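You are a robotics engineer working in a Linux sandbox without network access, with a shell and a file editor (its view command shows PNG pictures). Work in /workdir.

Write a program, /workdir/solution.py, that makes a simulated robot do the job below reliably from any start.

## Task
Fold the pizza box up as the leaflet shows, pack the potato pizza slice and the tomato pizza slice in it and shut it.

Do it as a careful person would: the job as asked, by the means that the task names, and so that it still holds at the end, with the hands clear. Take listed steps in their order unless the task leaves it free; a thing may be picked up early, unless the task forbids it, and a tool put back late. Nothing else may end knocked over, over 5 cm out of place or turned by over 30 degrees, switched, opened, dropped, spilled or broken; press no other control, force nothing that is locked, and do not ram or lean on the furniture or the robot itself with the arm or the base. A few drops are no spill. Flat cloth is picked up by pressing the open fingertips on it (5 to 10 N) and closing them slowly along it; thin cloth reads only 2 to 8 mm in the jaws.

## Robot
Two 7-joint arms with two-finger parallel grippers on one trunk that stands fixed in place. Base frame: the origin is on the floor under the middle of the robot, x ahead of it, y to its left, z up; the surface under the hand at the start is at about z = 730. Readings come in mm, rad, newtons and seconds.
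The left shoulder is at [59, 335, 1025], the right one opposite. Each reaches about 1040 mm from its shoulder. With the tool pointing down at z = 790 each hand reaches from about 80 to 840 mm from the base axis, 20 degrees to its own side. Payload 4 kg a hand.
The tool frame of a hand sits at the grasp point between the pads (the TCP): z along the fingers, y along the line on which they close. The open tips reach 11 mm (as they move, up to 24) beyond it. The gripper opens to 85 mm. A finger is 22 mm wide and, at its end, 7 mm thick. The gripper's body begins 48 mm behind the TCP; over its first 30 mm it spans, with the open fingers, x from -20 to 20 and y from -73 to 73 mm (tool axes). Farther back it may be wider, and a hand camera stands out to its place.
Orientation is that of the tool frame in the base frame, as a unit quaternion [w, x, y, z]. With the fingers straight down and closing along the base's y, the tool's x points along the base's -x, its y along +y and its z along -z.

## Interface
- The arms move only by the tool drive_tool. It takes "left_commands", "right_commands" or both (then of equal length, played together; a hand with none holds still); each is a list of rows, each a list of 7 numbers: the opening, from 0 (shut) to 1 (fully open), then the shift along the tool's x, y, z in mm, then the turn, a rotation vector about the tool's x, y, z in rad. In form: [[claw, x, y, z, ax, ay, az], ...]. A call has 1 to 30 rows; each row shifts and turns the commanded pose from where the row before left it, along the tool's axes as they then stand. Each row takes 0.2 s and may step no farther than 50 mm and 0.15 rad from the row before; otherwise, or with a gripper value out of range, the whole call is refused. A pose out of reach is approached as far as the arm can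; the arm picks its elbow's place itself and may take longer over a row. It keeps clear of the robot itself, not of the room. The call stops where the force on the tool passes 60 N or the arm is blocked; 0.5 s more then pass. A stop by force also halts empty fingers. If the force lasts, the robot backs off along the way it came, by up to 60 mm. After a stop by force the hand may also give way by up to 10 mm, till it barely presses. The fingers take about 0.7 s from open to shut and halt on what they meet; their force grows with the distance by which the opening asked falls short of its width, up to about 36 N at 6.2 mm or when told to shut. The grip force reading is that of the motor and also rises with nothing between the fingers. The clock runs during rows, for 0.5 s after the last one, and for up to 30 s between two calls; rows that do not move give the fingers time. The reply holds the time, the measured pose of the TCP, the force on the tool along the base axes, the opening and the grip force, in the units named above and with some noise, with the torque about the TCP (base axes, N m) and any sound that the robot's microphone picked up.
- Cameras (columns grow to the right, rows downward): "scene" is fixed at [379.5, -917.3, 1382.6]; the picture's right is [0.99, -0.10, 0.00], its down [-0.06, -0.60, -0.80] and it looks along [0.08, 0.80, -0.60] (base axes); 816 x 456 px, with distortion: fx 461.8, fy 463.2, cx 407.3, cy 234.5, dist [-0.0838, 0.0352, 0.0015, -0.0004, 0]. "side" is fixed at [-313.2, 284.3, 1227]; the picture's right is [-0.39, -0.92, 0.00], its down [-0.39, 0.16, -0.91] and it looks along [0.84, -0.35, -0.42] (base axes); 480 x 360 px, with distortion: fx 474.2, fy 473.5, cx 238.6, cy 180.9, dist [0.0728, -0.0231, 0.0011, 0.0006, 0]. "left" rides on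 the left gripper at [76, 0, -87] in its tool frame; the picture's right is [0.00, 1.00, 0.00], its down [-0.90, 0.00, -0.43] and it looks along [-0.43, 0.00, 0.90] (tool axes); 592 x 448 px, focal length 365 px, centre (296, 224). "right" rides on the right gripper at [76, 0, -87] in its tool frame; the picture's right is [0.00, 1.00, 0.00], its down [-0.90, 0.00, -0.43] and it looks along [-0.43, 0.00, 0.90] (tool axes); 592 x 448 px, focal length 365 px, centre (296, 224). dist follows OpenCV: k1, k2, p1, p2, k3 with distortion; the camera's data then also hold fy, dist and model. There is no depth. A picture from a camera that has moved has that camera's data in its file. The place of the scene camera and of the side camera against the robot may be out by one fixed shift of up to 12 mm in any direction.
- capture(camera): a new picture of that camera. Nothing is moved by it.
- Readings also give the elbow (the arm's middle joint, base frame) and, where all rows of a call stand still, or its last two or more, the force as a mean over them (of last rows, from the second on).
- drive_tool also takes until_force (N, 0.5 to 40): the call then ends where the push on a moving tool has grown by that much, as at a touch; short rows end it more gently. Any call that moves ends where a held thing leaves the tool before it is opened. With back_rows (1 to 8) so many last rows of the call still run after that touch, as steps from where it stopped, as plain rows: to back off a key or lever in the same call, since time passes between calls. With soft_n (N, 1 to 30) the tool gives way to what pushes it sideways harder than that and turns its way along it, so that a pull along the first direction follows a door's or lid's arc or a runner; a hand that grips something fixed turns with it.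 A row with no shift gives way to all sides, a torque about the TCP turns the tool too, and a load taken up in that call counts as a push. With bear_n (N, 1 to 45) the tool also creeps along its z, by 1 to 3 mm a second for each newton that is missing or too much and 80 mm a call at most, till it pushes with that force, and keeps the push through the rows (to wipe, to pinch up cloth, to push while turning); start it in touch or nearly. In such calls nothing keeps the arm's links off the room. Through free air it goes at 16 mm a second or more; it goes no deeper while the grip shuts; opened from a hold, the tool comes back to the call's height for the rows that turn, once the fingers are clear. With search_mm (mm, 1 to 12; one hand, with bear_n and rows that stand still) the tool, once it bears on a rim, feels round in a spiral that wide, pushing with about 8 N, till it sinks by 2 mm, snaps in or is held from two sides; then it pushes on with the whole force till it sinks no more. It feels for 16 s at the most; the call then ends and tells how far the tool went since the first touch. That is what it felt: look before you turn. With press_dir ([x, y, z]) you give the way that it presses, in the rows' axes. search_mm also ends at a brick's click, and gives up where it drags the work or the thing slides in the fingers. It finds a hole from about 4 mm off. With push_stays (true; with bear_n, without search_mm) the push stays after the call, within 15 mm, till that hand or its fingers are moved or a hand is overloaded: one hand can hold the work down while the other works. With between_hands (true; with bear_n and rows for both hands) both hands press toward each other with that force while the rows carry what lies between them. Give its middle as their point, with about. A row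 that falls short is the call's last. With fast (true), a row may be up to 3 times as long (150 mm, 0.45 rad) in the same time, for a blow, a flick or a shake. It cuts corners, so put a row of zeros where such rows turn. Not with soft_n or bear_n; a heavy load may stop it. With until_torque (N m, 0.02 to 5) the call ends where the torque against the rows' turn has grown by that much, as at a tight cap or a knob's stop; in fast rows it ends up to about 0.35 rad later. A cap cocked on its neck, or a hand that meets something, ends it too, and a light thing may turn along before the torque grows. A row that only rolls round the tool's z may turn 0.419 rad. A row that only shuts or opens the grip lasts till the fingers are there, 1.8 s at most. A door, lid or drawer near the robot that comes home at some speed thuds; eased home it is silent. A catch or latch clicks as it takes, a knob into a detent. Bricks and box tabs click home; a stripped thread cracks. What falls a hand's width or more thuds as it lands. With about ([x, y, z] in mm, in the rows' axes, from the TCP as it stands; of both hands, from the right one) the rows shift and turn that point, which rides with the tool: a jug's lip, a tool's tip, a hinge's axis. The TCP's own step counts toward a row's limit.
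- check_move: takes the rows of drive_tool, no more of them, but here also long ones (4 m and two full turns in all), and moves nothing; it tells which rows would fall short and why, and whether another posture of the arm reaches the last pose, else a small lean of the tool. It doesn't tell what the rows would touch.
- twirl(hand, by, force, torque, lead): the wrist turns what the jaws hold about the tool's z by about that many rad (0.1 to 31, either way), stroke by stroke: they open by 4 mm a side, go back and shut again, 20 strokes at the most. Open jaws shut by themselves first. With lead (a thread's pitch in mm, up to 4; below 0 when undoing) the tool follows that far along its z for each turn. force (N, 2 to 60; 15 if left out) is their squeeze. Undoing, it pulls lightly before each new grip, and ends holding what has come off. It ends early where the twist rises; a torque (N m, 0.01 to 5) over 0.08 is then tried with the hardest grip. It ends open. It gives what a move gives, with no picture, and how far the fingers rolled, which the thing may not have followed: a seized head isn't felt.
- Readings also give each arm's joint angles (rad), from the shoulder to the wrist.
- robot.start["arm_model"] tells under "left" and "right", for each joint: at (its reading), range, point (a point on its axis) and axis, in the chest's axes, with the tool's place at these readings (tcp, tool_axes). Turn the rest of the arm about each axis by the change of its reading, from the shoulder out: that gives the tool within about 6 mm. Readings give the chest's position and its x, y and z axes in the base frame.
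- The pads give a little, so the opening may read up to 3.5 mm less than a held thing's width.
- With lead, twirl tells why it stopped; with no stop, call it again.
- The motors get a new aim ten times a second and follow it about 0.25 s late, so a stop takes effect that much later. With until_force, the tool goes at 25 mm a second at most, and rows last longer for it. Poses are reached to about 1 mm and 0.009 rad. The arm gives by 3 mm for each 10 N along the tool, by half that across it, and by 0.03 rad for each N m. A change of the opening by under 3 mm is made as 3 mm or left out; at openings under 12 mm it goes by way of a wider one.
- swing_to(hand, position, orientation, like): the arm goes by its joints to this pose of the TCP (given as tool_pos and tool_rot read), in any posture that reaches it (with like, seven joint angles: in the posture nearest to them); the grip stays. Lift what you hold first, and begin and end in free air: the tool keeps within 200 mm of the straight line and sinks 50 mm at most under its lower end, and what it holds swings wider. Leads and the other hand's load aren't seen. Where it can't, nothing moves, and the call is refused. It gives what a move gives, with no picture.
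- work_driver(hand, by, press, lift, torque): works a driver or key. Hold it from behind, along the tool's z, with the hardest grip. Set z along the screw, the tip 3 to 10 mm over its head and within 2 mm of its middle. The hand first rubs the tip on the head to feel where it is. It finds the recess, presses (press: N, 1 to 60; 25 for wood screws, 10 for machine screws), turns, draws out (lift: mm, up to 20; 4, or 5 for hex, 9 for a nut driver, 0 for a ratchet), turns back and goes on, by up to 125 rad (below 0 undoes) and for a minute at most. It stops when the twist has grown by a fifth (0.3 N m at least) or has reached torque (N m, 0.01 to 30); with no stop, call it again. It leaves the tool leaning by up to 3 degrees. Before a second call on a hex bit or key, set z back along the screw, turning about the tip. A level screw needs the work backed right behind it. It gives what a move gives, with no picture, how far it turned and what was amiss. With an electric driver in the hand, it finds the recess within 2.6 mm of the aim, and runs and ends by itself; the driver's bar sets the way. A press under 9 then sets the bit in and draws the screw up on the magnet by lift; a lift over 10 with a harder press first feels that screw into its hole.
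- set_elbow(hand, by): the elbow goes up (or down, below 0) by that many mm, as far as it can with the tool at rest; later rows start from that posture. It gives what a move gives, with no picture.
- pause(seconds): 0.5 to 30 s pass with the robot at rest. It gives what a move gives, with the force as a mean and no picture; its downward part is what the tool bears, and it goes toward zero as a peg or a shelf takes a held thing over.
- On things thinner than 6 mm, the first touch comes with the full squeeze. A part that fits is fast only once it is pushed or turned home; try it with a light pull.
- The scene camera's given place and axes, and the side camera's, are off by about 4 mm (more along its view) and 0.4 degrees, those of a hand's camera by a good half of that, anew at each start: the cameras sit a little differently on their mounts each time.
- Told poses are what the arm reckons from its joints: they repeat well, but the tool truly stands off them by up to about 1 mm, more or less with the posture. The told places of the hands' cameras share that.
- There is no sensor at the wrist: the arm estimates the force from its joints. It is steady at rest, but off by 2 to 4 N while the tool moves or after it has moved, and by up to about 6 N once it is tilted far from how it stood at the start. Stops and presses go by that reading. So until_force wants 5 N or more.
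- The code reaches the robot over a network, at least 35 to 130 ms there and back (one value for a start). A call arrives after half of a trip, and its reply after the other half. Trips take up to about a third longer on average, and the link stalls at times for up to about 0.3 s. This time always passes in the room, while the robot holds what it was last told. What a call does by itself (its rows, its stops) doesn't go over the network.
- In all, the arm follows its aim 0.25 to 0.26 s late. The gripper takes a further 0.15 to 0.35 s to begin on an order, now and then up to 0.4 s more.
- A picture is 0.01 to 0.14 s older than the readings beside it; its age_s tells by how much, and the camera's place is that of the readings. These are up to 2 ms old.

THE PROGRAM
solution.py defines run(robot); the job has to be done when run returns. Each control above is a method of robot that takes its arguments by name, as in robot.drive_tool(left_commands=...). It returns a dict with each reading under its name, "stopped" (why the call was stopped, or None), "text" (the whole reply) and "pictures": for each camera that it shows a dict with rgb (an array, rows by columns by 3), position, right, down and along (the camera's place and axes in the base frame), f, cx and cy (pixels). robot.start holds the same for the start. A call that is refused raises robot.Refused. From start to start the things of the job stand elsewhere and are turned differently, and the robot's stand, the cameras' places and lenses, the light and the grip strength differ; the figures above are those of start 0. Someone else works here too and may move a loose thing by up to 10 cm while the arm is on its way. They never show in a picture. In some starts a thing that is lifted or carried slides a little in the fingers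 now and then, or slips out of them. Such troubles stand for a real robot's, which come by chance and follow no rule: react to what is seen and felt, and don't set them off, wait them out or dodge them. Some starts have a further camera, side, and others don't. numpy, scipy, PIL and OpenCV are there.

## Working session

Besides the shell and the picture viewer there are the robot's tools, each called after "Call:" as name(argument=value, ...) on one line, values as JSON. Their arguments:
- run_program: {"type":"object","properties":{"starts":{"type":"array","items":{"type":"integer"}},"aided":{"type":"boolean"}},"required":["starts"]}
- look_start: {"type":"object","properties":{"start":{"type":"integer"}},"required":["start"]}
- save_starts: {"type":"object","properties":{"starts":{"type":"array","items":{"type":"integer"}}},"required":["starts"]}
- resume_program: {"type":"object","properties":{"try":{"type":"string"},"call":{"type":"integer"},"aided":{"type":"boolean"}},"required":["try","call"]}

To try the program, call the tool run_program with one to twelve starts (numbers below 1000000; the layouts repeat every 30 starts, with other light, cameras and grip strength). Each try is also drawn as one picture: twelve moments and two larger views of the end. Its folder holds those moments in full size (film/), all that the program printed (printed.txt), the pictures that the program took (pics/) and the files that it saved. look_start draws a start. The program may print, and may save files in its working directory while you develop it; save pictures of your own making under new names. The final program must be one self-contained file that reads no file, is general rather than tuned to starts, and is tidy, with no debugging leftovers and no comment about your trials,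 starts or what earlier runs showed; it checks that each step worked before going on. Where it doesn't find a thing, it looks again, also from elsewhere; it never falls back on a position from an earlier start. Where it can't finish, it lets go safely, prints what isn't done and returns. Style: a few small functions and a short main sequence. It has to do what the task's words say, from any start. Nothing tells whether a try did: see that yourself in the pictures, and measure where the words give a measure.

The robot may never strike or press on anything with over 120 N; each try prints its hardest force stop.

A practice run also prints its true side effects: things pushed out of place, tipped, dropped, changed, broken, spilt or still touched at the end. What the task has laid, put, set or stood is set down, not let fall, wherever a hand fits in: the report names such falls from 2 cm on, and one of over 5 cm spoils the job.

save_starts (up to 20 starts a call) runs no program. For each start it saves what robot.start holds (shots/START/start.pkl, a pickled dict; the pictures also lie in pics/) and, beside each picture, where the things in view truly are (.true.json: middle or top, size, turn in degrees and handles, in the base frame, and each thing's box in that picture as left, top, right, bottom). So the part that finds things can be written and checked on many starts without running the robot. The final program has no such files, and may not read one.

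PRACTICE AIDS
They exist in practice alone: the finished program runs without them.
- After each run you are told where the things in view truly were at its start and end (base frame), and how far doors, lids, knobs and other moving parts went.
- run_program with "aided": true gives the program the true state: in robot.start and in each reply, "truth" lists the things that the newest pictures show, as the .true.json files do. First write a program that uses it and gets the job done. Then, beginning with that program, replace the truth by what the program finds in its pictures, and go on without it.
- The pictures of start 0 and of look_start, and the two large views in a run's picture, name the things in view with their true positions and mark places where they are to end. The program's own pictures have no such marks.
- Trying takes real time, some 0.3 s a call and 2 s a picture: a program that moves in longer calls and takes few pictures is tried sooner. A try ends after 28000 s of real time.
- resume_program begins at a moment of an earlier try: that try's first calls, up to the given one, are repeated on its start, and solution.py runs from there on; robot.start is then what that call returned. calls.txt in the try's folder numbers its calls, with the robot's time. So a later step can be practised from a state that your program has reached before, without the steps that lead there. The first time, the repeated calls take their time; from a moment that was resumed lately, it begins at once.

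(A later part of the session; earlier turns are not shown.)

Call:
run_program(starts=[150,151,152,153,154,156,157,158,159,160,161,170])

```text
start 150: the program ran to its end; ended at 658 s after 323 calls; force stops 4, the hardest at 63 N; side effects: none; picture: runs/093_start150/film.png
truly, at the start (base frame, mm): pizza box middle [398.0, -179.0, 731.0], turned -149.0 degrees; potato pizza slice middle [396.0, 178.0, 754.0], turned -45.0 degrees; pizza box inside top [399.0, -180.0, 733.0], turned -149.0 degrees; tomato pizza slice middle [457.0, 112.0, 754.0], turned -50.0 degrees; small serving board middle [427.0, 145.0, 736.0], turned -47.0 degrees; pizza box left lid wing middle [605.0, -324.0, 731.0], turned to 0.0 degrees (shut 90.0, open 0.0); pizza box lid middle [517.0, -374.0, 731.0], turned to 0.0 degrees (shut 90.0, open 0.0); pizza box leaflet middle [751.0, -258.0, 863.0], turned -73.0 degrees; pizza box back wall middle [459.0, -278.0, 731.0], turned to -0.0 degrees (shut 90.0, open 0.0); pizza box left back ear middle [554.0, -220.0, 731.0], turned to 0.0 degrees (shut 90.0, open 0.0); pizza box lid flap middle [572.0, -465.0, 731.0], turned to 0.0 degrees (shut 90.0, open 0.0); pizza box right lid wing middle [432.0, -429.0, 731.0], turned to 0.0 degrees (shut 90.0, open 0.0); pizza box right back ear middle [363.0, -336.0, 731.0], turned to 0.0 degrees (shut 90.0, open 0.0); pizza box left side middle [494.0, -121.0, 731.0], turned to 0.0 degrees (shut 90.0, open 0.0); pizza box right side middle [303.0, -237.0, 731.0], turned to 0.0 degrees (shut 90.0, open 0.0); pizza box left front ear middle [432.0, -20.0, 731.0], turned to -0.0 degrees (shut 90.0, open 0.0)
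truly, at the end (base frame, mm): pizza box middle [423.0, -254.0, 731.0], turned 176.0 degrees; potato pizza slice middle [389.0, -256.0, 745.0], turned -5.0 degrees; pizza box inside top [422.0, -256.0, 733.0], turned 176.0 degrees; tomato pizza slice middle [459.0, -263.0, 745.0], turned -4.0 degrees; pizza box lid flap middle [428.0, -176.0, 801.0], turned to 88.7 degrees (shut 90.0, open 0.0); pizza box wall top middle [428.0, -166.0, 781.0], turned to 93.3 degrees (shut 90.0, open 0.0); pizza box lid middle [422.0, -265.0, 801.0], turned to 80.5 degrees (shut 90.0, open 0.0); pizza box front wall middle [429.0, -162.0, 757.0], turned to 89.4 degrees (shut 90.0, open 0.0); pizza box inner wall middle [428.0, -169.0, 756.0], turned to 85.9 degrees (shut 90.0, open 0.0); pizza box right front ear middle [371.0, -162.0, 757.0], turned to 89.6 degrees (shut 90.0, open 0.0); pizza box left front ear middle [486.0, -170.0, 757.0], turned to 89.6 degrees (shut 90.0, open 0.0); pizza box right lid wing middle [340.0, -251.0, 783.0], turned to 87.8 degrees (shut 90.0, open 0.0); pizza box left lid wing middle [505.0, -262.0, 783.0], turned to 87.8 degrees (shut 90.0, open 0.0); pizza box right side middle [336.0, -248.0, 757.0], turned to 89.7 degrees (shut 90.0, open 0.0); pizza box left side middle [509.0, -260.0, 757.0], turned to 89.7 degrees (shut 90.0, open 0.0); pizza box back wall middle [416.0, -347.0, 757.0], turned to 86.2 degrees (shut 90.0, open 0.0)
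truly, parts that move: pizza box left lid wing turns from 90 (shut) to 0 (open) degrees: 0 at the start, 0 to 146.8 on the way, 87.8 at the end; pizza box lid turns from 90 (shut) to 0 (open) degrees: 0 at the start, -0.2 to 80.7 on the way, 80.5 at the end; pizza box back wall turns from 90 (shut) to 0 (open) degrees: -0 at the start, -1.1 to 90.5 on the way, 86.2 at the end; pizza box left back ear turns from 90 (shut) to 0 (open) degrees: 0 at the start, -17.6 to 161.9 on the way, 89.4 at the end; pizza box lid flap turns from 90 (shut) to 0 (open) degrees: 0 at the start, -37.6 to 107.9 on the way, 88.7 at the end; pizza box right lid wing turns from 90 (shut) to 0 (open) degrees: 0 at the start, 0 to 146.6 on the way, 87.8 at the end; pizza box right back ear turns from 90 (shut) to 0 (open) degrees: 0 at the start, -14.4 to 162.2 on the way, 89.4 at the end; pizza box left side turns from 90 (shut) to 0 (open) degrees: 0 at the start, 0 to 143 on the way, 89.7 at the end
Stopped: the lid does not stay shut. Not done: shut the box.

start 151: the program ran to its end; ended at 607 s after 288 calls; force stops 0; side effects: none; picture: runs/093_start151/film.png
truly, at the start (base frame, mm): pizza box middle [367.0, -233.0, 731.0], turned 175.0 degrees; potato pizza slice middle [443.0, 205.0, 754.0], turned -77.0 degrees; pizza box inside top [366.0, -235.0, 733.0], turned 175.0 degrees; tomato pizza slice middle [461.0, 117.0, 754.0], turned -82.0 degrees; pizza box leaflet middle [732.0, -265.0, 863.0], turned -82.0 degrees; pizza box left back ear middle [468.0, -358.0, 731.0], turned to 0.0 degrees (shut 90.0, open 0.0); pizza box left side middle [478.0, -242.0, 731.0], turned to 0.0 degrees (shut 90.0, open 0.0); small serving board middle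 [452.0, 161.0, 736.0], turned -79.0 degrees; pizza box left lid wing middle [449.0, -472.0, 731.0], turned to 0.0 degrees (shut 90.0, open 0.0); pizza box back wall middle [357.0, -350.0, 731.0], turned to -0.0 degrees (shut 90.0, open 0.0); pizza box left front ear middle [487.0, -125.0, 731.0], turned to -0.0 degrees (shut 90.0, open 0.0); pizza box lid middle [348.0, -461.0, 731.0], turned to 0.0 degrees (shut 90.0, open 0.0); pizza box inner wall middle [381.0, -61.0, 731.0], turned to 0.0 degrees (shut 90.0, open 0.0); pizza box wall top middle [378.0, -89.0, 731.0], turned to -0.0 degrees (shut 90.0, open 0.0); pizza box front wall middle [376.0, -117.0, 731.0], turned to -0.0 degrees (shut 90.0, open 0.0); pizza box right back ear middle [246.0, -340.0, 731.0], turned to 0.0 degrees (shut 90.0, open 0.0)
truly, at the end (base frame, mm): pizza box middle [425.0, -237.0, 731.0], turned 174.0 degrees; potato pizza slice middle [389.0, -235.0, 745.0], turned -6.0 degrees; pizza box inside top [425.0, -239.0, 733.0], turned 174.0 degrees; tomato pizza slice middle [459.0, -244.0, 745.0], turned -6.0 degrees; pizza box wall top middle [434.0, -149.0, 782.0], turned to 87.5 degrees (shut 90.0, open 0.0); pizza box front wall middle [435.0, -146.0, 757.0], turned to 89.5 degrees (shut 90.0, open 0.0); pizza box inner wall middle [434.0, -153.0, 757.0], turned to 92.1 degrees (shut 90.0, open 0.0); pizza box lid flap middle [433.0, -157.0, 755.0], turned to 85.0 degrees (shut 90.0, open 0.0); pizza box left front ear middle [491.0, -155.0, 757.0], turned to 89.6 degrees (shut 90.0, open 0.0); pizza box right front ear middle [377.0, -143.0, 757.0], turned to 89.6 degrees (shut 90.0, open 0.0); pizza box lid middle [424.0, -244.0, 779.0], turned to 94.3 degrees (shut 90.0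, open 0.0); pizza box left lid wing middle [507.0, -250.0, 759.0], turned to 87.9 degrees (shut 90.0, open 0.0); pizza box right lid wing middle [342.0, -233.0, 759.0], turned to 87.9 degrees (shut 90.0, open 0.0); pizza box left side middle [511.0, -246.0, 757.0], turned to 89.6 degrees (shut 90.0, open 0.0); pizza box right side middle [339.0, -228.0, 757.0], turned to 89.6 degrees (shut 90.0, open 0.0); pizza box back wall middle [415.0, -329.0, 757.0], turned to 87.6 degrees (shut 90.0, open 0.0)
truly, parts that move: pizza box left back ear turns from 90 (shut) to 0 (open) degrees: 0 at the start, -18 to 162.3 on the way, 89.6 at the end; pizza box left side turns from 90 (shut) to 0 (open) degrees: 0 at the start, 0 to 143.2 on the way, 89.6 at the end; pizza box left lid wing turns from 90 (shut) to 0 (open) degrees: 0 at the start, 0 to 147.2 on the way, 87.9 at the end; pizza box back wall turns from 90 (shut) to 0 (open) degrees: -0 at the start, -1.5 to 90.5 on the way, 87.6 at the end; pizza box left front ear turns from 90 (shut) to 0 (open) degrees: -0 at the start, -18 to 159.9 on the way, 89.6 at the end; pizza box lid turns from 90 (shut) to 0 (open) degrees: 0 at the start, -0.2 to 94.3 on the way, 94.3 at the end; pizza box inner wall turns from 90 (shut) to 0 (open) degrees: 0 at the start, 0 to 151.4 on the way, 92.1 at the end; pizza box wall top turns from 90 (shut) to 0 (open) degrees: -0 at the start, -1.7 to 91.1 on the way, 87.5 at the end

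start 152: the program ran to its end; ended at 625 s after 296 calls; force stops 0; side effects: none; picture: runs/093_start152/film.png
truly, at the start (base frame, mm): pizza box middle [411.0, -180.0, 731.0], turned -156.0 degrees; potato pizza slice middle [416.0, 159.0, 754.0], turned 61.0 degrees; pizza box inside top [412.0, -181.0, 733.0], turned -156.0 degrees; tomato pizza slice middle [462.0, 236.0, 754.0], turned 56.0 degrees; small serving board middle [439.0, 198.0, 736.0], turned 59.0 degrees; pizza box left side middle [513.0, -134.0, 731.0], turned to 0.0 degrees (shut 90.0, open 0.0); pizza box front wall middle [363.0, -73.0, 731.0], turned to -0.0 degrees (shut 90.0, open 0.0); pizza box left front ear middle [464.0, -27.0, 731.0], turned to -0.0 degrees (shut 90.0, open 0.0); pizza box back wall middle [459.0, -286.0, 731.0], turned to -0.0 degrees (shut 90.0, open 0.0); pizza box wall top middle [351.0, -48.0, 731.0], turned to -0.0 degrees (shut 90.0, open 0.0); pizza box right side middle [309.0, -226.0, 731.0], turned to 0.0 degrees (shut 90.0, open 0.0); pizza box left back ear middle [561.0, -240.0, 731.0], turned to 0.0 degrees (shut 90.0, open 0.0); pizza box inner wall middle [340.0, -22.0, 731.0], turned to 0.0 degrees (shut 90.0, open 0.0); pizza box right front ear middle [261.0, -119.0, 731.0], turned to -0.0 degrees (shut 90.0, open 0.0); pizza box right back ear middle [357.0, -332.0, 731.0], turned to 0.0 degrees (shut 90.0, open 0.0); pizza box leaflet middle [758.0, -177.0, 863.0], turned -75.0 degrees
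truly, at the end (base frame, mm): pizza box middle [437.0, -214.0, 731.0], turned 177.0 degrees; potato pizza slice middle [399.0, -216.0, 745.0], turned 176.0 degrees; pizza box inside top [437.0, -216.0, 733.0], turned 177.0 degrees; tomato pizza slice middle [470.0, -218.0, 745.0], turned 177.0 degrees; pizza box wall top middle [442.0, -126.0, 782.0], turned to 86.3 degrees (shut 90.0, open 0.0); pizza box front wall middle [443.0, -122.0, 757.0], turned to 89.4 degrees (shut 90.0, open 0.0); pizza box inner wall middle [442.0, -129.0, 757.0], turned to 93.1 degrees (shut 90.0, open 0.0); pizza box lid flap middle [442.0, -134.0, 754.0], turned to 84.9 degrees (shut 90.0, open 0.0); pizza box left front ear middle [500.0, -129.0, 757.0], turned to 89.6 degrees (shut 90.0, open 0.0); pizza box right front ear middle [385.0, -122.0, 757.0], turned to 89.6 degrees (shut 90.0, open 0.0); pizza box lid middle [437.0, -221.0, 778.0], turned to 94.6 degrees (shut 90.0, open 0.0); pizza box left lid wing middle [519.0, -223.0, 759.0], turned to 87.9 degrees (shut 90.0, open 0.0); pizza box right lid wing middle [354.0, -214.0, 759.0], turned to 87.9 degrees (shut 90.0, open 0.0); pizza box left side middle [524.0, -219.0, 757.0], turned to 89.6 degrees (shut 90.0, open 0.0); pizza box right side middle [351.0, -209.0, 757.0], turned to 89.6 degrees (shut 90.0, open 0.0); pizza box back wall middle [432.0, -306.0, 757.0], turned to 87.6 degrees (shut 90.0, open 0.0)
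truly, parts that move: pizza box left side turns from 90 (shut) to 0 (open) degrees: 0 at the start, 0 to 142.6 on the way, 89.6 at the end; pizza box front wall turns from 90 (shut) to 0 (open) degrees: -0 at the start, -0.3 to 90.7 on the way, 89.4 at the end; pizza box left front ear turns from 90 (shut) to 0 (open) degrees: -0 at the start, -16.6 to 161.6 on the way, 89.6 at the end; pizza box back wall turns from 90 (shut) to 0 (open) degrees: -0 at the start, -1.3 to 90.5 on the way, 87.6 at the end; pizza box wall top turns from 90 (shut) to 0 (open) degrees: -0 at the start, -0.4 to 90.4 on the way, 86.3 at the end; pizza box right side turns from 90 (shut) to 0 (open) degrees: 0 at the start, 0 to 142.4 on the way, 89.6 at the end; pizza box left back ear turns from 90 (shut) to 0 (open) degrees: 0 at the start, -16.6 to 160.9 on the way, 89.6 at the end; pizza box inner wall turns from 90 (shut) to 0 (open) degrees: 0 at the start, 0 to 152.6 on the way, 93.1 at the end

start 153: the program ran to its end; ended at 645 s after 318 calls; force stops 0; side effects: none; picture: runs/093_start153/film.png
truly, at the start (base frame, mm): pizza box middle [419.0, -242.0, 731.0], turned -167.0 degrees; potato pizza slice middle [481.0, 109.0, 754.0], turned 98.0 degrees; pizza box inside top [419.0, -244.0, 733.0], turned -167.0 degrees; tomato pizza slice middle [470.0, 199.0, 754.0], turned 93.0 degrees; small serving board middle [476.0, 154.0, 736.0], turned 96.0 degrees; pizza box back wall middle [444.0, -356.0, 731.0], turned to -0.0 degrees (shut 90.0, open 0.0); pizza box left back ear middle [553.0, -331.0, 731.0], turned to 0.0 degrees (shut 90.0, open 0.0); pizza box left side middle [527.0, -218.0, 731.0], turned to 0.0 degrees (shut 90.0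, open 0.0); pizza box right back ear middle [335.0, -380.0, 731.0], turned to 0.0 degrees (shut 90.0, open 0.0); pizza box right side middle [310.0, -267.0, 731.0], turned to 0.0 degrees (shut 90.0, open 0.0); pizza box lid middle [469.0, -465.0, 731.0], turned to 0.0 degrees (shut 90.0, open 0.0); pizza box front wall middle [393.0, -128.0, 731.0], turned to -0.0 degrees (shut 90.0, open 0.0); pizza box left lid wing middle [569.0, -446.0, 731.0], turned to 0.0 degrees (shut 90.0, open 0.0); pizza box left front ear middle [501.0, -103.0, 731.0], turned to -0.0 degrees (shut 90.0, open 0.0); pizza box wall top middle [387.0, -101.0, 731.0], turned to -0.0 degrees (shut 90.0, open 0.0); pizza box right lid wing middle [371.0, -491.0, 731.0], turned to 0.0 degrees (shut 90.0, open 0.0)
truly, at the end (base frame, mm): pizza box middle [438.0, -178.0, 731.0], turned 180.0 degrees; potato pizza slice middle [400.0, -183.0, 745.0], turned 179.0 degrees; pizza box inside top [438.0, -180.0, 733.0], turned 180.0 degrees; tomato pizza slice middle [470.0, -182.0, 745.0], turned -180.0 degrees; pizza box wall top middle [438.0, -89.0, 782.0], turned to 86.1 degrees (shut 90.0, open 0.0); pizza box front wall middle [438.0, -86.0, 757.0], turned to 89.5 degrees (shut 90.0, open 0.0); pizza box inner wall middle [438.0, -93.0, 757.0], turned to 93.9 degrees (shut 90.0, open 0.0); pizza box lid flap middle [438.0, -97.0, 754.0], turned to 84.2 degrees (shut 90.0, open 0.0); pizza box right front ear middle [380.0, -89.0, 757.0], turned to 89.6 degrees (shut 90.0, open 0.0); pizza box left front ear middle [495.0, -89.0, 757.0], turned to 89.6 degrees (shut 90.0, open 0.0); pizza box lid middle [438.0, -185.0, 778.0], turned to 94.6 degrees (shut 90.0, open 0.0); pizza box right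 lid wing middle [355.0, -182.0, 759.0], turned to 87.9 degrees (shut 90.0, open 0.0); pizza box left lid wing middle [520.0, -182.0, 759.0], turned to 87.9 degrees (shut 90.0, open 0.0); pizza box right side middle [351.0, -178.0, 757.0], turned to 89.6 degrees (shut 90.0, open 0.0); pizza box left side middle [524.0, -178.0, 757.0], turned to 89.6 degrees (shut 90.0, open 0.0); pizza box back wall middle [437.0, -271.0, 757.0], turned to 87.6 degrees (shut 90.0, open 0.0)
truly, parts that move: pizza box back wall turns from 90 (shut) to 0 (open) degrees: -0 at the start, -1.1 to 90.5 on the way, 87.6 at the end; pizza box left back ear turns from 90 (shut) to 0 (open) degrees: 0 at the start, -15.9 to 163.1 on the way, 89.6 at the end; pizza box left side turns from 90 (shut) to 0 (open) degrees: 0 at the start, 0 to 142.4 on the way, 89.6 at the end; pizza box right back ear turns from 90 (shut) to 0 (open) degrees: 0 at the start, -16.4 to 162.7 on the way, 89.6 at the end; pizza box right side turns from 90 (shut) to 0 (open) degrees: 0 at the start, 0 to 142.5 on the way, 89.6 at the end; pizza box lid turns from 90 (shut) to 0 (open) degrees: 0 at the start, -0.2 to 94.6 on the way, 94.6 at the end; pizza box front wall turns from 90 (shut) to 0 (open) degrees: -0 at the start, -0.2 to 91.5 on the way, 89.5 at the end; pizza box left lid wing turns from 90 (shut) to 0 (open) degrees: 0 at the start, -0.4 to 147.1 on the way, 87.9 at the end

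start 154: the program ran to its end; ended at 633 s after 307 calls; force stops 0; side effects: none; picture: runs/093_start154/film.png
truly, at the start (base frame, mm): pizza box middle [474.0, -157.0, 731.0], turned -165.0 degrees; potato pizza slice middle [354.0, 201.0, 754.0], turned -65.0 degrees; pizza box inside top [475.0, -159.0, 733.0], turned -165.0 degrees; tomato pizza slice middle [390.0, 118.0, 754.0], turned -70.0 degrees; pizza box back wall middle [505.0, -270.0, 731.0], turned to -0.0 degrees (shut 90.0, open 0.0); pizza box lid middle [534.0, -378.0, 731.0], turned to 0.0 degrees (shut 90.0, open 0.0); pizza box right back ear middle [397.0, -298.0, 731.0], turned to 0.0 degrees (shut 90.0, open 0.0); pizza box left back ear middle [612.0, -240.0, 731.0], turned to 0.0 degrees (shut 90.0, open 0.0); pizza box right lid wing middle [437.0, -407.0, 731.0], turned to 0.0 degrees (shut 90.0, open 0.0); pizza box left lid wing middle [633.0, -354.0, 731.0], turned to 0.0 degrees (shut 90.0, open 0.0); pizza box leaflet middle [749.0, -226.0, 863.0], turned -79.0 degrees; small serving board middle [372.0, 160.0, 736.0], turned -67.0 degrees; pizza box right side middle [367.0, -186.0, 731.0], turned to 0.0 degrees (shut 90.0, open 0.0); pizza box left side middle [582.0, -128.0, 731.0], turned to 0.0 degrees (shut 90.0, open 0.0); pizza box inner wall middle [429.0, 10.0, 731.0], turned to 0.0 degrees (shut 90.0, open 0.0); pizza box left front ear middle [551.0, -15.0, 731.0], turned to -0.0 degrees (shut 90.0, open 0.0)
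truly, at the end (base frame, mm): pizza box middle [439.0, -214.0, 731.0], turned 176.0 degrees; potato pizza slice middle [401.0, -213.0, 745.0], turned -5.0 degrees; pizza box inside top [439.0, -216.0, 733.0], turned 176.0 degrees; tomato pizza slice middle [471.0, -219.0, 745.0], turned -4.0 degrees; pizza box wall top middle [446.0, -126.0, 782.0], turned to 83.2 degrees (shut 90.0, open 0.0); pizza box inner wall middle [446.0, -129.0, 758.0], turned to 96.5 degrees (shut 90.0, open 0.0); pizza box front wall middle [446.0, -123.0, 757.0], turned to 89.5 degrees (shut 90.0, open 0.0); pizza box lid flap middle [445.0, -134.0, 756.0], turned to 84.9 degrees (shut 90.0, open 0.0); pizza box left front ear middle [503.0, -130.0, 757.0], turned to 89.6 degrees (shut 90.0, open 0.0); pizza box right front ear middle [389.0, -122.0, 757.0], turned to 89.6 degrees (shut 90.0, open 0.0); pizza box lid middle [439.0, -221.0, 779.0], turned to 94.2 degrees (shut 90.0, open 0.0); pizza box left lid wing middle [521.0, -225.0, 759.0], turned to 87.9 degrees (shut 90.0, open 0.0); pizza box right lid wing middle [356.0, -212.0, 759.0], turned to 87.9 degrees (shut 90.0, open 0.0); pizza box left side middle [526.0, -221.0, 757.0], turned to 89.6 degrees (shut 90.0, open 0.0); pizza box right side middle [353.0, -207.0, 757.0], turned to 89.6 degrees (shut 90.0, open 0.0); pizza box back wall middle [432.0, -307.0, 757.0], turned to 87.6 degrees (shut 90.0, open 0.0)
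truly, parts that move: pizza box back wall turns from 90 (shut) to 0 (open) degrees: -0 at the start, -1.8 to 90.6 on the way, 87.6 at the end; pizza box lid turns from 90 (shut) to 0 (open) degrees: 0 at the start, -0.2 to 94.2 on the way, 94.2 at the end; pizza box right back ear turns from 90 (shut) to 0 (open) degrees: 0 at the start, -17.3 to 164 on the way, 89.6 at the end; pizza box left back ear turns from 90 (shut) to 0 (open) degrees: 0 at the start, -16 to 161.1 on the way, 89.6 at the end; pizza box right lid wing turns from 90 (shut) to 0 (open) degrees: 0 at the start, 0 to 144.9 on the way, 87.9 at the end; pizza box left lid wing turns from 90 (shut) to 0 (open) degrees: 0 at the start, -0.1 to 144.5 on the way, 87.9 at the end; pizza box right side turns from 90 (shut) to 0 (open) degrees: 0 at the start, 0 to 142.9 on the way, 89.6 at the end; pizza box left side turns from 90 (shut) to 0 (open) degrees: 0 at the start, 0 to 142.3 on the way, 89.6 at the end

start 156: the program ran to its end; ended at 613 s after 289 calls; force stops 0; side effects: none; picture: runs/093_start156/film.png
truly, at the start (base frame, mm): pizza box middle [377.0, -134.0, 731.0], turned 169.0 degrees; potato pizza slice middle [356.0, 158.0, 754.0], turned 47.0 degrees; pizza box inside top [377.0, -135.0, 733.0], turned 169.0 degrees; tomato pizza slice middle [420.0, 221.0, 754.0], turned 42.0 degrees; pizza box leaflet middle [698.0, -151.0, 863.0], turned -83.0 degrees; pizza box left side middle [487.0, -154.0, 731.0], turned to 0.0 degrees (shut 90.0, open 0.0); pizza box left front ear middle [508.0, -39.0, 731.0], turned to -0.0 degrees (shut 90.0, open 0.0); pizza box left back ear middle [465.0, -268.0, 731.0], turned to 0.0 degrees (shut 90.0, open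 0.0); pizza box front wall middle [399.0, -19.0, 731.0], turned to -0.0 degrees (shut 90.0, open 0.0); pizza box wall top middle [404.0, 9.0, 731.0], turned to -0.0 degrees (shut 90.0, open 0.0); pizza box back wall middle [355.0, -248.0, 731.0], turned to -0.0 degrees (shut 90.0, open 0.0); small serving board middle [388.0, 190.0, 736.0], turned 45.0 degrees; pizza box inner wall middle [409.0, 37.0, 731.0], turned to 0.0 degrees (shut 90.0, open 0.0); pizza box left lid wing middle [434.0, -380.0, 731.0], turned to 0.0 degrees (shut 90.0, open 0.0); pizza box right side middle [267.0, -113.0, 731.0], turned to 0.0 degrees (shut 90.0, open 0.0); pizza box right front ear middle [289.0, 3.0, 731.0], turned to -0.0 degrees (shut 90.0, open 0.0)
truly, at the end (base frame, mm): pizza box middle [434.0, -208.0, 731.0], turned 174.0 degrees; potato pizza slice middle [396.0, -212.0, 745.0], turned 175.0 degrees; pizza box inside top [433.0, -209.0, 733.0], turned 174.0 degrees; tomato pizza slice middle [467.0, -214.0, 745.0], turned 175.0 degrees; pizza box wall top middle [442.0, -120.0, 782.0], turned to 87.8 degrees (shut 90.0, open 0.0); pizza box front wall middle [442.0, -116.0, 757.0], turned to 89.4 degrees (shut 90.0, open 0.0); pizza box inner wall middle [442.0, -123.0, 757.0], turned to 91.7 degrees (shut 90.0, open 0.0); pizza box lid flap middle [441.0, -128.0, 755.0], turned to 85.2 degrees (shut 90.0, open 0.0); pizza box left front ear middle [499.0, -125.0, 757.0], turned to 89.6 degrees (shut 90.0, open 0.0); pizza box right front ear middle [385.0, -114.0, 757.0], turned to 89.6 degrees (shut 90.0, open 0.0); pizza box lid middle [433.0, -215.0, 779.0], turned to 94.2 degrees (shut 90.0, open 0.0); pizza box left lid wing middle [515.0, -220.0, 759.0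], turned to 87.9 degrees (shut 90.0, open 0.0); pizza box right lid wing middle [351.0, -204.0, 759.0], turned to 87.9 degrees (shut 90.0, open 0.0); pizza box left side middle [520.0, -216.0, 757.0], turned to 89.6 degrees (shut 90.0, open 0.0); pizza box right side middle [347.0, -199.0, 757.0], turned to 89.6 degrees (shut 90.0, open 0.0); pizza box back wall middle [425.0, -300.0, 757.0], turned to 87.8 degrees (shut 90.0, open 0.0)
truly, parts that move: pizza box left side turns from 90 (shut) to 0 (open) degrees: 0 at the start, 0 to 142.4 on the way, 89.6 at the end; pizza box left front ear turns from 90 (shut) to 0 (open) degrees: -0 at the start, -16.1 to 160.1 on the way, 89.6 at the end; pizza box left back ear turns from 90 (shut) to 0 (open) degrees: 0 at the start, -16.1 to 163.2 on the way, 89.4 at the end; pizza box front wall turns from 90 (shut) to 0 (open) degrees: -0 at the start, -0.2 to 90.7 on the way, 89.4 at the end; pizza box wall top turns from 90 (shut) to 0 (open) degrees: -0 at the start, -0.8 to 91 on the way, 87.8 at the end; pizza box back wall turns from 90 (shut) to 0 (open) degrees: -0 at the start, -1.4 to 90.5 on the way, 87.8 at the end; pizza box inner wall turns from 90 (shut) to 0 (open) degrees: 0 at the start, 0 to 149.8 on the way, 91.7 at the end; pizza box left lid wing turns from 90 (shut) to 0 (open) degrees: 0 at the start, -0.1 to 143.8 on the way, 87.9 at the end

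start 157: the program ran to its end; ended at 640 s after 306 calls; force stops 0; side effects: none; picture: runs/093_start157/film.png
truly, at the start (base frame, mm): pizza box middle [433.0, -268.0, 731.0], turned -163.0 degrees; potato pizza slice middle [592.0, 60.0, 754.0], turned 85.0 degrees; pizza box inside top [434.0, -270.0, 733.0], turned -163.0 degrees; tomato pizza slice middle [603.0, 149.0, 754.0], turned 80.0 degrees; small serving board middle [597.0, 104.0, 736.0], turned 83.0 degrees; pizza box left back ear middle [574.0, -347.0, 731.0], turned to 0.0 degrees (shut 90.0, open 0.0); pizza box back wall middle [467.0, -380.0, 731.0], turned to -0.0 degrees (shut 90.0, open 0.0); pizza box left side middle [540.0, -236.0, 731.0], turned to 0.0 degrees (shut 90.0, open 0.0); pizza box left lid wing middle [598.0, -460.0, 731.0], turned to 0.0 degrees (shut 90.0, open 0.0); pizza box lid middle [499.0, -487.0, 731.0], turned to 0.0 degrees (shut 90.0, open 0.0); pizza box right back ear middle [360.0, -412.0, 731.0], turned to 0.0 degrees (shut 90.0, open 0.0); pizza box leaflet middle [783.0, -299.0, 863.0], turned -78.0 degrees; pizza box right side middle [326.0, -300.0, 731.0], turned to 0.0 degrees (shut 90.0, open 0.0); pizza box right lid wing middle [403.0, -519.0, 731.0], turned to 0.0 degrees (shut 90.0, open 0.0); pizza box left front ear middle [506.0, -123.0, 731.0], turned to -0.0 degrees (shut 90.0, open 0.0); pizza box front wall middle [400.0, -156.0, 731.0], turned to -0.0 degrees (shut 90.0, open 0.0)
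truly, at the end (base frame, mm): pizza box middle [431.0, -174.0, 731.0], turned -179.0 degrees; potato pizza slice middle [396.0, -177.0, 745.0], turned -179.0 degrees; pizza box inside top [431.0, -176.0, 733.0], turned -179.0 degrees; tomato pizza slice middle [466.0, -179.0, 745.0], turned -179.0 degrees; pizza box wall top middle [429.0, -86.0, 782.0], turned to 85.1 degrees (shut 90.0, open 0.0); pizza box inner wall middle [429.0, -89.0, 757.0], turned to 95.4 degrees (shut 90.0, open 0.0); pizza box front wall middle [429.0, -82.0, 757.0], turned to 89.5 degrees (shut 90.0, open 0.0); pizza box lid flap middle [429.0, -93.0, 755.0], turned to 83.9 degrees (shut 90.0, open 0.0); pizza box left front ear middle [487.0, -85.0, 757.0], turned to 89.6 degrees (shut 90.0, open 0.0); pizza box right front ear middle [372.0, -87.0, 757.0], turned to 89.6 degrees (shut 90.0, open 0.0); pizza box lid middle [431.0, -181.0, 779.0], turned to 94.3 degrees (shut 90.0, open 0.0); pizza box left lid wing middle [513.0, -177.0, 759.0], turned to 87.9 degrees (shut 90.0, open 0.0); pizza box right lid wing middle [348.0, -180.0, 759.0], turned to 87.9 degrees (shut 90.0, open 0.0); pizza box left side middle [517.0, -173.0, 757.0], turned to 89.6 degrees (shut 90.0, open 0.0); pizza box right side middle [344.0, -175.0, 757.0], turned to 89.6 degrees (shut 90.0, open 0.0); pizza box back wall middle [432.0, -267.0, 757.0], turned to 87.6 degrees (shut 90.0, open 0.0)
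truly, parts that move: pizza box left back ear turns from 90 (shut) to 0 (open) degrees: 0 at the start, -15.5 to 161.7 on the way, 89.6 at the end; pizza box back wall turns from 90 (shut) to 0 (open) degrees: -0 at the start, -1.4 to 90.5 on the way, 87.6 at the end; pizza box left side turns from 90 (shut) to 0 (open) degrees: 0 at the start, 0 to 142.3 on the way, 89.6 at the end; pizza box left lid wing turns from 90 (shut) to 0 (open) degrees: 0 at the start, -0.1 to 145.9 on the way, 87.9 at the end; pizza box lid turns from 90 (shut) to 0 (open) degrees: 0 at the start, -0.6 to 94.3 on the way, 94.3 at the end; pizza box right back ear turns from 90 (shut) to 0 (open) degrees: 0 at the start, -13 to 161.9 on the way, 89.6 at the end; pizza box right side turns from 90 (shut) to 0 (open) degrees: 0 at the start, 0 to 141.2 on the way, 89.6 at the end; pizza box right lid wing turns from 90 (shut) to 0 (open) degrees: 0 at the start, 0 to 145.5 on the way, 87.9 at the end

start 158: the program ran to its end; ended at 621 s after 304 calls; force stops 0; side effects: none; picture: runs/093_start158/film.png
truly, at the start (base frame, mm): pizza box middle [477.0, -117.0, 731.0], turned 177.0 degrees; potato pizza slice middle [441.0, 232.0, 754.0], turned -17.0 degrees; pizza box inside top [477.0, -119.0, 733.0], turned 177.0 degrees; tomato pizza slice middle [526.0, 202.0, 754.0], turned -22.0 degrees; pizza box left side middle [588.0, -123.0, 731.0], turned to 0.0 degrees (shut 90.0, open 0.0); pizza box back wall middle [471.0, -234.0, 731.0], turned to -0.0 degrees (shut 90.0, open 0.0); pizza box left back ear middle [582.0, -239.0, 731.0], turned to 0.0 degrees (shut 90.0, open 0.0); pizza box front wall middle [483.0, -1.0, 731.0], turned to -0.0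 degrees (shut 90.0, open 0.0); small serving board middle [483.0, 217.0, 736.0], turned -19.0 degrees; pizza box left front ear middle [594.0, -6.0, 731.0], turned to -0.0 degrees (shut 90.0, open 0.0); pizza box right side middle [365.0, -112.0, 731.0], turned to 0.0 degrees (shut 90.0, open 0.0); pizza box wall top middle [484.0, 28.0, 731.0], turned to -0.0 degrees (shut 90.0, open 0.0); pizza box right back ear middle [360.0, -228.0, 731.0], turned to 0.0 degrees (shut 90.0, open 0.0); pizza box lid middle [465.0, -345.0, 731.0], turned to 0.0 degrees (shut 90.0, open 0.0); pizza box inner wall middle [486.0, 56.0, 731.0], turned to 0.0 degrees (shut 90.0, open 0.0); pizza box left lid wing middle [566.0, -354.0, 731.0], turned to 0.0 degrees (shut 90.0, open 0.0)
truly, at the end (base frame, mm): pizza box middle [440.0, -170.0, 731.0], turned 177.0 degrees; potato pizza slice middle [406.0, -172.0, 745.0], turned -3.0 degrees; pizza box inside top [440.0, -172.0, 733.0], turned 177.0 degrees; tomato pizza slice middle [474.0, -175.0, 745.0], turned -2.0 degrees; pizza box wall top middle [444.0, -82.0, 782.0], turned to 83.3 degrees (shut 90.0, open 0.0); pizza box inner wall middle [444.0, -86.0, 758.0], turned to 95.9 degrees (shut 90.0, open 0.0); pizza box front wall middle [444.0, -78.0, 757.0], turned to 89.5 degrees (shut 90.0, open 0.0); pizza box lid flap middle [444.0, -90.0, 754.0], turned to 85.2 degrees (shut 90.0, open 0.0); pizza box left front ear middle [501.0, -85.0, 757.0], turned to 89.6 degrees (shut 90.0, open 0.0); pizza box right front ear middle [387.0, -79.0, 757.0], turned to 89.6 degrees (shut 90.0, open 0.0); pizza box lid middle [440.0, -177.0, 778.0], turned to 94.6 degrees (shut 90.0, open 0.0); pizza box left lid wing middle [522.0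, -179.0, 759.0], turned to 87.9 degrees (shut 90.0, open 0.0); pizza box right lid wing middle [357.0, -171.0, 759.0], turned to 87.9 degrees (shut 90.0, open 0.0); pizza box left side middle [526.0, -174.0, 757.0], turned to 89.6 degrees (shut 90.0, open 0.0); pizza box right side middle [353.0, -166.0, 757.0], turned to 89.6 degrees (shut 90.0, open 0.0); pizza box back wall middle [435.0, -263.0, 757.0], turned to 87.6 degrees (shut 90.0, open 0.0)
truly, parts that move: pizza box left side turns from 90 (shut) to 0 (open) degrees: 0 at the start, 0 to 142.4 on the way, 89.6 at the end; pizza box back wall turns from 90 (shut) to 0 (open) degrees: -0 at the start, -1.6 to 90.5 on the way, 87.6 at the end; pizza box left back ear turns from 90 (shut) to 0 (open) degrees: 0 at the start, -16 to 161.1 on the way, 89.7 at the end; pizza box front wall turns from 90 (shut) to 0 (open) degrees: -0 at the start, -0.2 to 91.6 on the way, 89.5 at the end; pizza box left front ear turns from 90 (shut) to 0 (open) degrees: -0 at the start, -16 to 162.8 on the way, 89.6 at the end; pizza box right side turns from 90 (shut) to 0 (open) degrees: 0 at the start, 0 to 141.4 on the way, 89.6 at the end; pizza box wall top turns from 90 (shut) to 0 (open) degrees: -0 at the start, -1.1 to 85.5 on the way, 83.3 at the end; pizza box right back ear turns from 90 (shut) to 0 (open) degrees: 0 at the start, -13.6 to 163.4 on the way, 89.7 at the end

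start 159: the program ran to its end; ended at 772 s after 361 calls; force stops 0; side effects: none; picture: runs/093_start159/film.png
truly, at the start (base frame, mm): pizza box middle [538.0, -248.0, 731.0], turned 144.0 degrees; potato pizza slice middle [588.0, 201.0, 754.0], turned -124.0 degrees; pizza box inside top [537.0, -249.0, 733.0], turned 144.0 degrees; tomato pizza slice middle [535.0, 128.0, 754.0], turned -129.0 degrees; pizza box back wall middle [470.0, -342.0, 731.0], turned to -0.0 degrees (shut 90.0, open 0.0); pizza box right back ear middle [380.0, -276.0, 731.0], turned to 0.0 degrees (shut 90.0, open 0.0); pizza box right side middle [448.0, -182.0, 731.0], turned to 0.0 degrees (shut 90.0, open 0.0); small serving board middle [562.0, 164.0, 736.0], turned -126.0 degrees; pizza box left back ear middle [560.0, -407.0, 731.0], turned to 0.0 degrees (shut 90.0, open 0.0); pizza box lid middle [404.0, -432.0, 731.0], turned to -0.0 degrees (shut 90.0, open 0.0); pizza box right lid wing middle [320.0, -375.0, 731.0], turned to 0.0 degrees (shut 90.0, open 0.0); pizza box left side middle [629.0, -313.0, 731.0], turned to -0.0 degrees (shut 90.0, open 0.0); pizza box front wall middle [607.0, -153.0, 731.0], turned to -0.0 degrees (shut 90.0, open 0.0); pizza box right front ear middle [517.0, -87.0, 731.0], turned to -0.0 degrees (shut 90.0, open 0.0); pizza box left lid wing middle [484.0, -495.0, 731.0], turned to 0.0 degrees (shut 90.0, open 0.0); pizza box wall top middle [624.0, -130.0, 731.0], turned to -0.0 degrees (shut 90.0, open 0.0)
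truly, at the end (base frame, mm): pizza box middle [493.0, -204.0, 731.0], turned 171.0 degrees; potato pizza slice middle [456.0, -196.0, 745.0], turned -10.0 degrees; pizza box inside top [493.0, -206.0, 733.0], turned 171.0 degrees; tomato pizza slice middle [526.0, -211.0, 745.0], turned -8.0 degrees; pizza box wall top middle [507.0, -117.0, 782.0], turned to 85.9 degrees (shut 90.0, open 0.0); pizza box front wall middle [508.0, -114.0, 757.0], turned to 89.4 degrees (shut 90.0, open 0.0); pizza box inner wall middle [507.0, -121.0, 757.0], turned to 93.4 degrees (shut 90.0, open 0.0); pizza box lid flap middle [506.0, -125.0, 754.0], turned to 85.0 degrees (shut 90.0, open 0.0); pizza box right front ear middle [451.0, -108.0, 757.0], turned to 89.6 degrees (shut 90.0, open 0.0); pizza box left front ear middle [564.0, -126.0, 757.0], turned to 89.6 degrees (shut 90.0, open 0.0); pizza box lid middle [492.0, -211.0, 778.0], turned to 94.6 degrees (shut 90.0, open 0.0); pizza box right lid wing middle [411.0, -196.0, 759.0], turned to 87.9 degrees (shut 90.0, open 0.0); pizza box left lid wing middle [574.0, -222.0, 759.0], turned to 87.9 degrees (shut 90.0, open 0.0); pizza box right side middle [408.0, -191.0, 757.0], turned to 89.6 degrees (shut 90.0, open 0.0); pizza box left side middle [579.0, -218.0, 757.0], turned to 89.6 degrees (shut 90.0, open 0.0); pizza box back wall middle [478.0, -296.0, 757.0], turned to 87.6 degrees (shut 90.0, open 0.0)
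truly, parts that move: pizza box back wall turns from 90 (shut) to 0 (open) degrees: -0 at the start, -1.4 to 90.5 on the way, 87.6 at the end; pizza box right back ear turns from 90 (shut) to 0 (open) degrees: 0 at the start, -12 to 163.7 on the way, 89.6 at the end; pizza box right side turns from 90 (shut) to 0 (open) degrees: 0 at the start, 0 to 140.6 on the way, 89.6 at the end; pizza box left back ear turns from 90 (shut) to 0 (open) degrees: 0 at the start, -15.2 to 162.6 on the way, 89.6 at the end; pizza box lid turns from 90 (shut) to 0 (open) degrees: -0 at the start, -0.4 to 94.6 on the way, 94.6 at the end; pizza box right lid wing turns from 90 (shut) to 0 (open) degrees: 0 at the start, 0 to 146.3 on the way, 87.9 at the end; pizza box left side turns from 90 (shut) to 0 (open) degrees: -0 at the start, -0 to 142.2 on the way, 89.6 at the end; pizza box front wall turns from 90 (shut) to 0 (open) degrees: -0 at the start, -0.5 to 90.8 on the way, 89.4 at the end

start 160: the program ran to its end; ended at 660 s after 311 calls; force stops 0; side effects: none; picture: runs/093_start160/film.png
truly, at the start (base frame, mm): pizza box middle [380.0, -301.0, 731.0], turned 164.0 degrees; potato pizza slice middle [487.0, 15.0, 754.0], turned 141.0 degrees; pizza box inside top [380.0, -302.0, 733.0], turned 164.0 degrees; tomato pizza slice middle [419.0, 74.0, 754.0], turned 136.0 degrees; pizza box leaflet middle [702.0, -332.0, 863.0], turned -104.0 degrees; pizza box left side middle [488.0, -331.0, 731.0], turned to 0.0 degrees (shut 90.0, open 0.0); small serving board middle [453.0, 44.0, 736.0], turned 139.0 degrees; pizza box left back ear middle [456.0, -443.0, 731.0], turned to 0.0 degrees (shut 90.0, open 0.0); pizza box left front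 ear middle [520.0, -218.0, 731.0], turned to -0.0 degrees (shut 90.0, open 0.0); pizza box back wall middle [348.0, -413.0, 731.0], turned to -0.0 degrees (shut 90.0, open 0.0); pizza box front wall middle [412.0, -188.0, 731.0], turned to -0.0 degrees (shut 90.0, open 0.0); pizza box left lid wing middle [415.0, -551.0, 731.0], turned to 0.0 degrees (shut 90.0, open 0.0); pizza box wall top middle [420.0, -161.0, 731.0], turned to -0.0 degrees (shut 90.0, open 0.0); pizza box inner wall middle [428.0, -134.0, 731.0], turned to 0.0 degrees (shut 90.0, open 0.0); pizza box lid middle [318.0, -520.0, 731.0], turned to 0.0 degrees (shut 90.0, open 0.0); pizza box right side middle [273.0, -270.0, 731.0], turned to 0.0 degrees (shut 90.0, open 0.0)
truly, at the end (base frame, mm): pizza box middle [390.0, -295.0, 731.0], turned 174.0 degrees; potato pizza slice middle [353.0, -296.0, 745.0], turned 174.0 degrees; pizza box inside top [390.0, -296.0, 733.0], turned 174.0 degrees; tomato pizza slice middle [423.0, -301.0, 745.0], turned 175.0 degrees; pizza box wall top middle [399.0, -207.0, 782.0], turned to 86.6 degrees (shut 90.0, open 0.0); pizza box front wall middle [399.0, -203.0, 757.0], turned to 89.4 degrees (shut 90.0, open 0.0); pizza box inner wall middle [399.0, -210.0, 757.0], turned to 92.7 degrees (shut 90.0, open 0.0); pizza box lid flap middle [398.0, -215.0, 754.0], turned to 85.0 degrees (shut 90.0, open 0.0); pizza box left front ear middle [456.0, -213.0, 757.0], turned to 89.6 degrees (shut 90.0, open 0.0); pizza box right front ear middle [342.0, -201.0, 757.0], turned to 89.6 degrees (shut 90.0, open 0.0); pizza box lid middle [389.0, -302.0, 778.0], turned to 94.6 degrees (shut 90.0, open 0.0); pizza box left lid wing middle [472.0, -308.0, 759.0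], turned to 87.9 degrees (shut 90.0, open 0.0); pizza box right lid wing middle [307.0, -291.0, 759.0], turned to 87.9 degrees (shut 90.0, open 0.0); pizza box left side middle [476.0, -304.0, 757.0], turned to 89.6 degrees (shut 90.0, open 0.0); pizza box right side middle [304.0, -286.0, 757.0], turned to 89.6 degrees (shut 90.0, open 0.0); pizza box back wall middle [380.0, -387.0, 757.0], turned to 87.6 degrees (shut 90.0, open 0.0)
truly, parts that move: pizza box left side turns from 90 (shut) to 0 (open) degrees: 0 at the start, 0 to 143.1 on the way, 89.6 at the end; pizza box left back ear turns from 90 (shut) to 0 (open) degrees: 0 at the start, -17.7 to 165 on the way, 89.6 at the end; pizza box left front ear turns from 90 (shut) to 0 (open) degrees: -0 at the start, -17.7 to 160.4 on the way, 89.6 at the end; pizza box back wall turns from 90 (shut) to 0 (open) degrees: -0 at the start, -1 to 90.6 on the way, 87.6 at the end; pizza box front wall turns from 90 (shut) to 0 (open) degrees: -0 at the start, -0.3 to 90.9 on the way, 89.4 at the end; pizza box left lid wing turns from 90 (shut) to 0 (open) degrees: 0 at the start, -0.3 to 144.2 on the way, 87.9 at the end; pizza box wall top turns from 90 (shut) to 0 (open) degrees: -0 at the start, -0.6 to 90.1 on the way, 86.6 at the end; pizza box inner wall turns from 90 (shut) to 0 (open) degrees: 0 at the start, 0 to 149.9 on the way, 92.7 at the end

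start 161: the program ran to its end; ended at 679 s after 312 calls; force stops 0; side effects: none; picture: runs/093_start161/film.png
truly, at the start (base frame, mm): pizza box middle [505.0, 9.0, 731.0], turned 139.0 degrees; potato pizza slice middle [655.0, 275.0, 754.0], turned 163.0 degrees; pizza box inside top [504.0, 8.0, 733.0], turned 139.0 degrees; tomato pizza slice middle [570.0, 303.0, 754.0], turned 158.0 degrees; pizza box back wall middle [428.0, -79.0, 731.0], turned to -0.0 degrees (shut 90.0, open 0.0); pizza box left back ear middle [513.0, -152.0, 731.0], turned to 0.0 degrees (shut 90.0, open 0.0); pizza box right back ear middle [345.0, -5.0, 731.0], turned to 0.0 degrees (shut 90.0, open 0.0); pizza box left side middle [589.0, -64.0, 731.0], turned to -0.0 degrees (shut 90.0, open 0.0); pizza box lid middle [355.0, -163.0, 731.0], turned to 0.0 degrees (shut 90.0, open 0.0); pizza box right side middle [421.0, 83.0, 731.0], turned to 0.0 degrees (shut 90.0, open 0.0); pizza box left lid wing middle [430.0, -232.0, 731.0], turned to 0.0 degrees (shut 90.0, open 0.0); pizza box right lid wing middle [276.0, -99.0, 731.0], turned to 0.0 degrees (shut 90.0, open 0.0); small serving board middle [613.0, 289.0, 736.0], turned 161.0 degrees; pizza box front wall middle [582.0, 97.0, 731.0], turned to -0.0 degrees (shut 90.0, open 0.0); pizza box right front ear middle [498.0, 171.0, 731.0], turned to -0.0 degrees (shut 90.0, open 0.0); pizza box left front ear middle [666.0, 25.0, 731.0], turned to -0.0 degrees (shut 90.0, open 0.0)
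truly, at the end (base frame, mm): pizza box middle [439.0, -169.0, 731.0], turned 179.0 degrees; potato pizza slice middle [404.0, -169.0, 745.0], turned 178.0 degrees; pizza box inside top [439.0, -171.0, 733.0], turned 179.0 degrees; tomato pizza slice middle [473.0, -175.0, 745.0], turned 179.0 degrees; pizza box wall top middle [441.0, -81.0, 782.0], turned to 81.1 degrees (shut 90.0, open 0.0); pizza box inner wall middle [441.0, -84.0, 758.0], turned to 98.4 degrees (shut 90.0, open 0.0); pizza box front wall middle [441.0, -77.0, 757.0], turned to 89.5 degrees (shut 90.0, open 0.0); pizza box lid flap middle [441.0, -89.0, 756.0], turned to 85.2 degrees (shut 90.0, open 0.0); pizza box left front ear middle [498.0, -82.0, 757.0], turned to 89.6 degrees (shut 90.0, open 0.0); pizza box right front ear middle [384.0, -79.0, 757.0], turned to 89.6 degrees (shut 90.0, open 0.0); pizza box lid middle [439.0, -176.0, 779.0], turned to 94.1 degrees (shut 90.0, open 0.0); pizza box left lid wing middle [521.0, -176.0, 759.0], turned to 87.9 degrees (shut 90.0, open 0.0); pizza box right lid wing middle [356.0, -171.0, 759.0], turned to 87.9 degrees (shut 90.0, open 0.0); pizza box left side middle [525.0, -171.0, 757.0], turned to 89.5 degrees (shut 90.0, open 0.0); pizza box right side middle [352.0, -167.0, 757.0], turned to 89.5 degrees (shut 90.0, open 0.0); pizza box back wall middle [436.0, -262.0, 757.0], turned to 87.6 degrees (shut 90.0, open 0.0)
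truly, parts that move: pizza box back wall turns from 90 (shut) to 0 (open) degrees: -0 at the start, -1.7 to 90.6 on the way, 87.6 at the end; pizza box left back ear turns from 90 (shut) to 0 (open) degrees: 0 at the start, -13.6 to 161.1 on the way, 89.6 at the end; pizza box right back ear turns from 90 (shut) to 0 (open) degrees: 0 at the start, -13.5 to 164.8 on the way, 89.6 at the end; pizza box left side turns from 90 (shut) to 0 (open) degrees: -0 at the start, -0 to 141.5 on the way, 89.5 at the end; pizza box lid turns from 90 (shut) to 0 (open) degrees: 0 at the start, -0.7 to 94.1 on the way, 94.1 at the end; pizza box right side turns from 90 (shut) to 0 (open) degrees: 0 at the start, 0 to 141.4 on the way, 89.5 at the end; pizza box left lid wing turns from 90 (shut) to 0 (open) degrees: 0 at the start, -0.1 to 145.9 on the way, 87.9 at the end; pizza box right lid wing turns from 90 (shut) to 0 (open) degrees: 0 at the start, 0 to 146.3 on the way, 87.9 at the end

start 170: the program ran to its end; ended at 679 s after 335 calls; force stops 0; side effects: none; picture: runs/093_start170/film.png
truly, at the start (base frame, mm): pizza box middle [463.0, -88.0, 731.0], turned -167.0 degrees; potato pizza slice middle [658.0, 297.0, 754.0], turned -146.0 degrees; pizza box inside top [463.0, -90.0, 733.0], turned -167.0 degrees; tomato pizza slice middle [582.0, 248.0, 754.0], turned -151.0 degrees; small serving board middle [620.0, 272.0, 736.0], turned -148.0 degrees; pizza box left side middle [572.0, -64.0, 731.0], turned to 0.0 degrees (shut 90.0, open 0.0); pizza box left back ear middle [598.0, -177.0, 731.0], turned to 0.0 degrees (shut 90.0, open 0.0); pizza box back wall middle [489.0, -202.0, 731.0], turned to -0.0 degrees (shut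 90.0, open 0.0); pizza box right side middle [354.0, -113.0, 731.0], turned to 0.0 degrees (shut 90.0, open 0.0); pizza box front wall middle [437.0, 26.0, 731.0], turned to -0.0 degrees (shut 90.0, open 0.0); pizza box left front ear middle [546.0, 51.0, 731.0], turned to -0.0 degrees (shut 90.0, open 0.0); pizza box right back ear middle [380.0, -226.0, 731.0], turned to 0.0 degrees (shut 90.0, open 0.0); pizza box lid middle [514.0, -311.0, 731.0], turned to 0.0 degrees (shut 90.0, open 0.0); pizza box left lid wing middle [613.0, -292.0, 731.0], turned to 0.0 degrees (shut 90.0, open 0.0); pizza box wall top middle [431.0, 53.0, 731.0], turned to -0.0 degrees (shut 90.0, open 0.0); pizza box leaflet middle [813.0, -159.0, 863.0], turned -95.0 degrees
truly, at the end (base frame, mm): pizza box middle [433.0, -170.0, 731.0], turned 179.0 degrees; potato pizza slice middle [399.0, -172.0, 745.0], turned -3.0 degrees; pizza box inside top [433.0, -172.0, 733.0], turned 179.0 degrees; tomato pizza slice middle [468.0, -175.0, 745.0], turned 179.0 degrees; pizza box wall top middle [435.0, -82.0, 782.0], turned to 83.7 degrees (shut 90.0, open 0.0); pizza box inner wall middle [435.0, -85.0, 758.0], turned to 96.1 degrees (shut 90.0, open 0.0); pizza box front wall middle [435.0, -78.0, 757.0], turned to 89.5 degrees (shut 90.0, open 0.0); pizza box lid flap middle [435.0, -90.0, 755.0], turned to 84.8 degrees (shut 90.0, open 0.0); pizza box left front ear middle [493.0, -83.0, 757.0], turned to 89.6 degrees (shut 90.0, open 0.0); pizza box right front ear middle [378.0, -80.0, 757.0], turned to 89.6 degrees (shut 90.0, open 0.0); pizza box lid middle [433.0, -177.0, 779.0], turned to 94.2 degrees (shut 90.0, open 0.0); pizza box left lid wing middle [516.0, -177.0, 759.0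], turned to 87.9 degrees (shut 90.0, open 0.0); pizza box right lid wing middle [350.0, -172.0, 759.0], turned to 87.9 degrees (shut 90.0, open 0.0); pizza box left side middle [520.0, -172.0, 757.0], turned to 89.6 degrees (shut 90.0, open 0.0); pizza box right side middle [346.0, -168.0, 757.0], turned to 89.6 degrees (shut 90.0, open 0.0); pizza box back wall middle [431.0, -263.0, 757.0], turned to 87.6 degrees (shut 90.0, open 0.0)
truly, parts that move: pizza box left side turns from 90 (shut) to 0 (open) degrees: 0 at the start, 0 to 142 on the way, 89.6 at the end; pizza box left back ear turns from 90 (shut) to 0 (open) degrees: 0 at the start, -14.8 to 161.2 on the way, 89.6 at the end; pizza box back wall turns from 90 (shut) to 0 (open) degrees: -0 at the start, -1.2 to 90.5 on the way, 87.6 at the end; pizza box right side turns from 90 (shut) to 0 (open) degrees: 0 at the start, 0 to 140.7 on the way, 89.6 at the end; pizza box front wall turns from 90 (shut) to 0 (open) degrees: -0 at the start, -0.2 to 90.6 on the way, 89.5 at the end; pizza box left front ear turns from 90 (shut) to 0 (open) degrees: -0 at the start, -14.9 to 159.8 on the way, 89.6 at the end; pizza box right back ear turns from 90 (shut) to 0 (open) degrees: 0 at the start, -12.1 to 160.9 on the way, 89.6 at the end; pizza box lid turns from 90 (shut) to 0 (open) degrees: 0 at the start, -0.3 to 94.2 on the way, 94.2 at the end
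```

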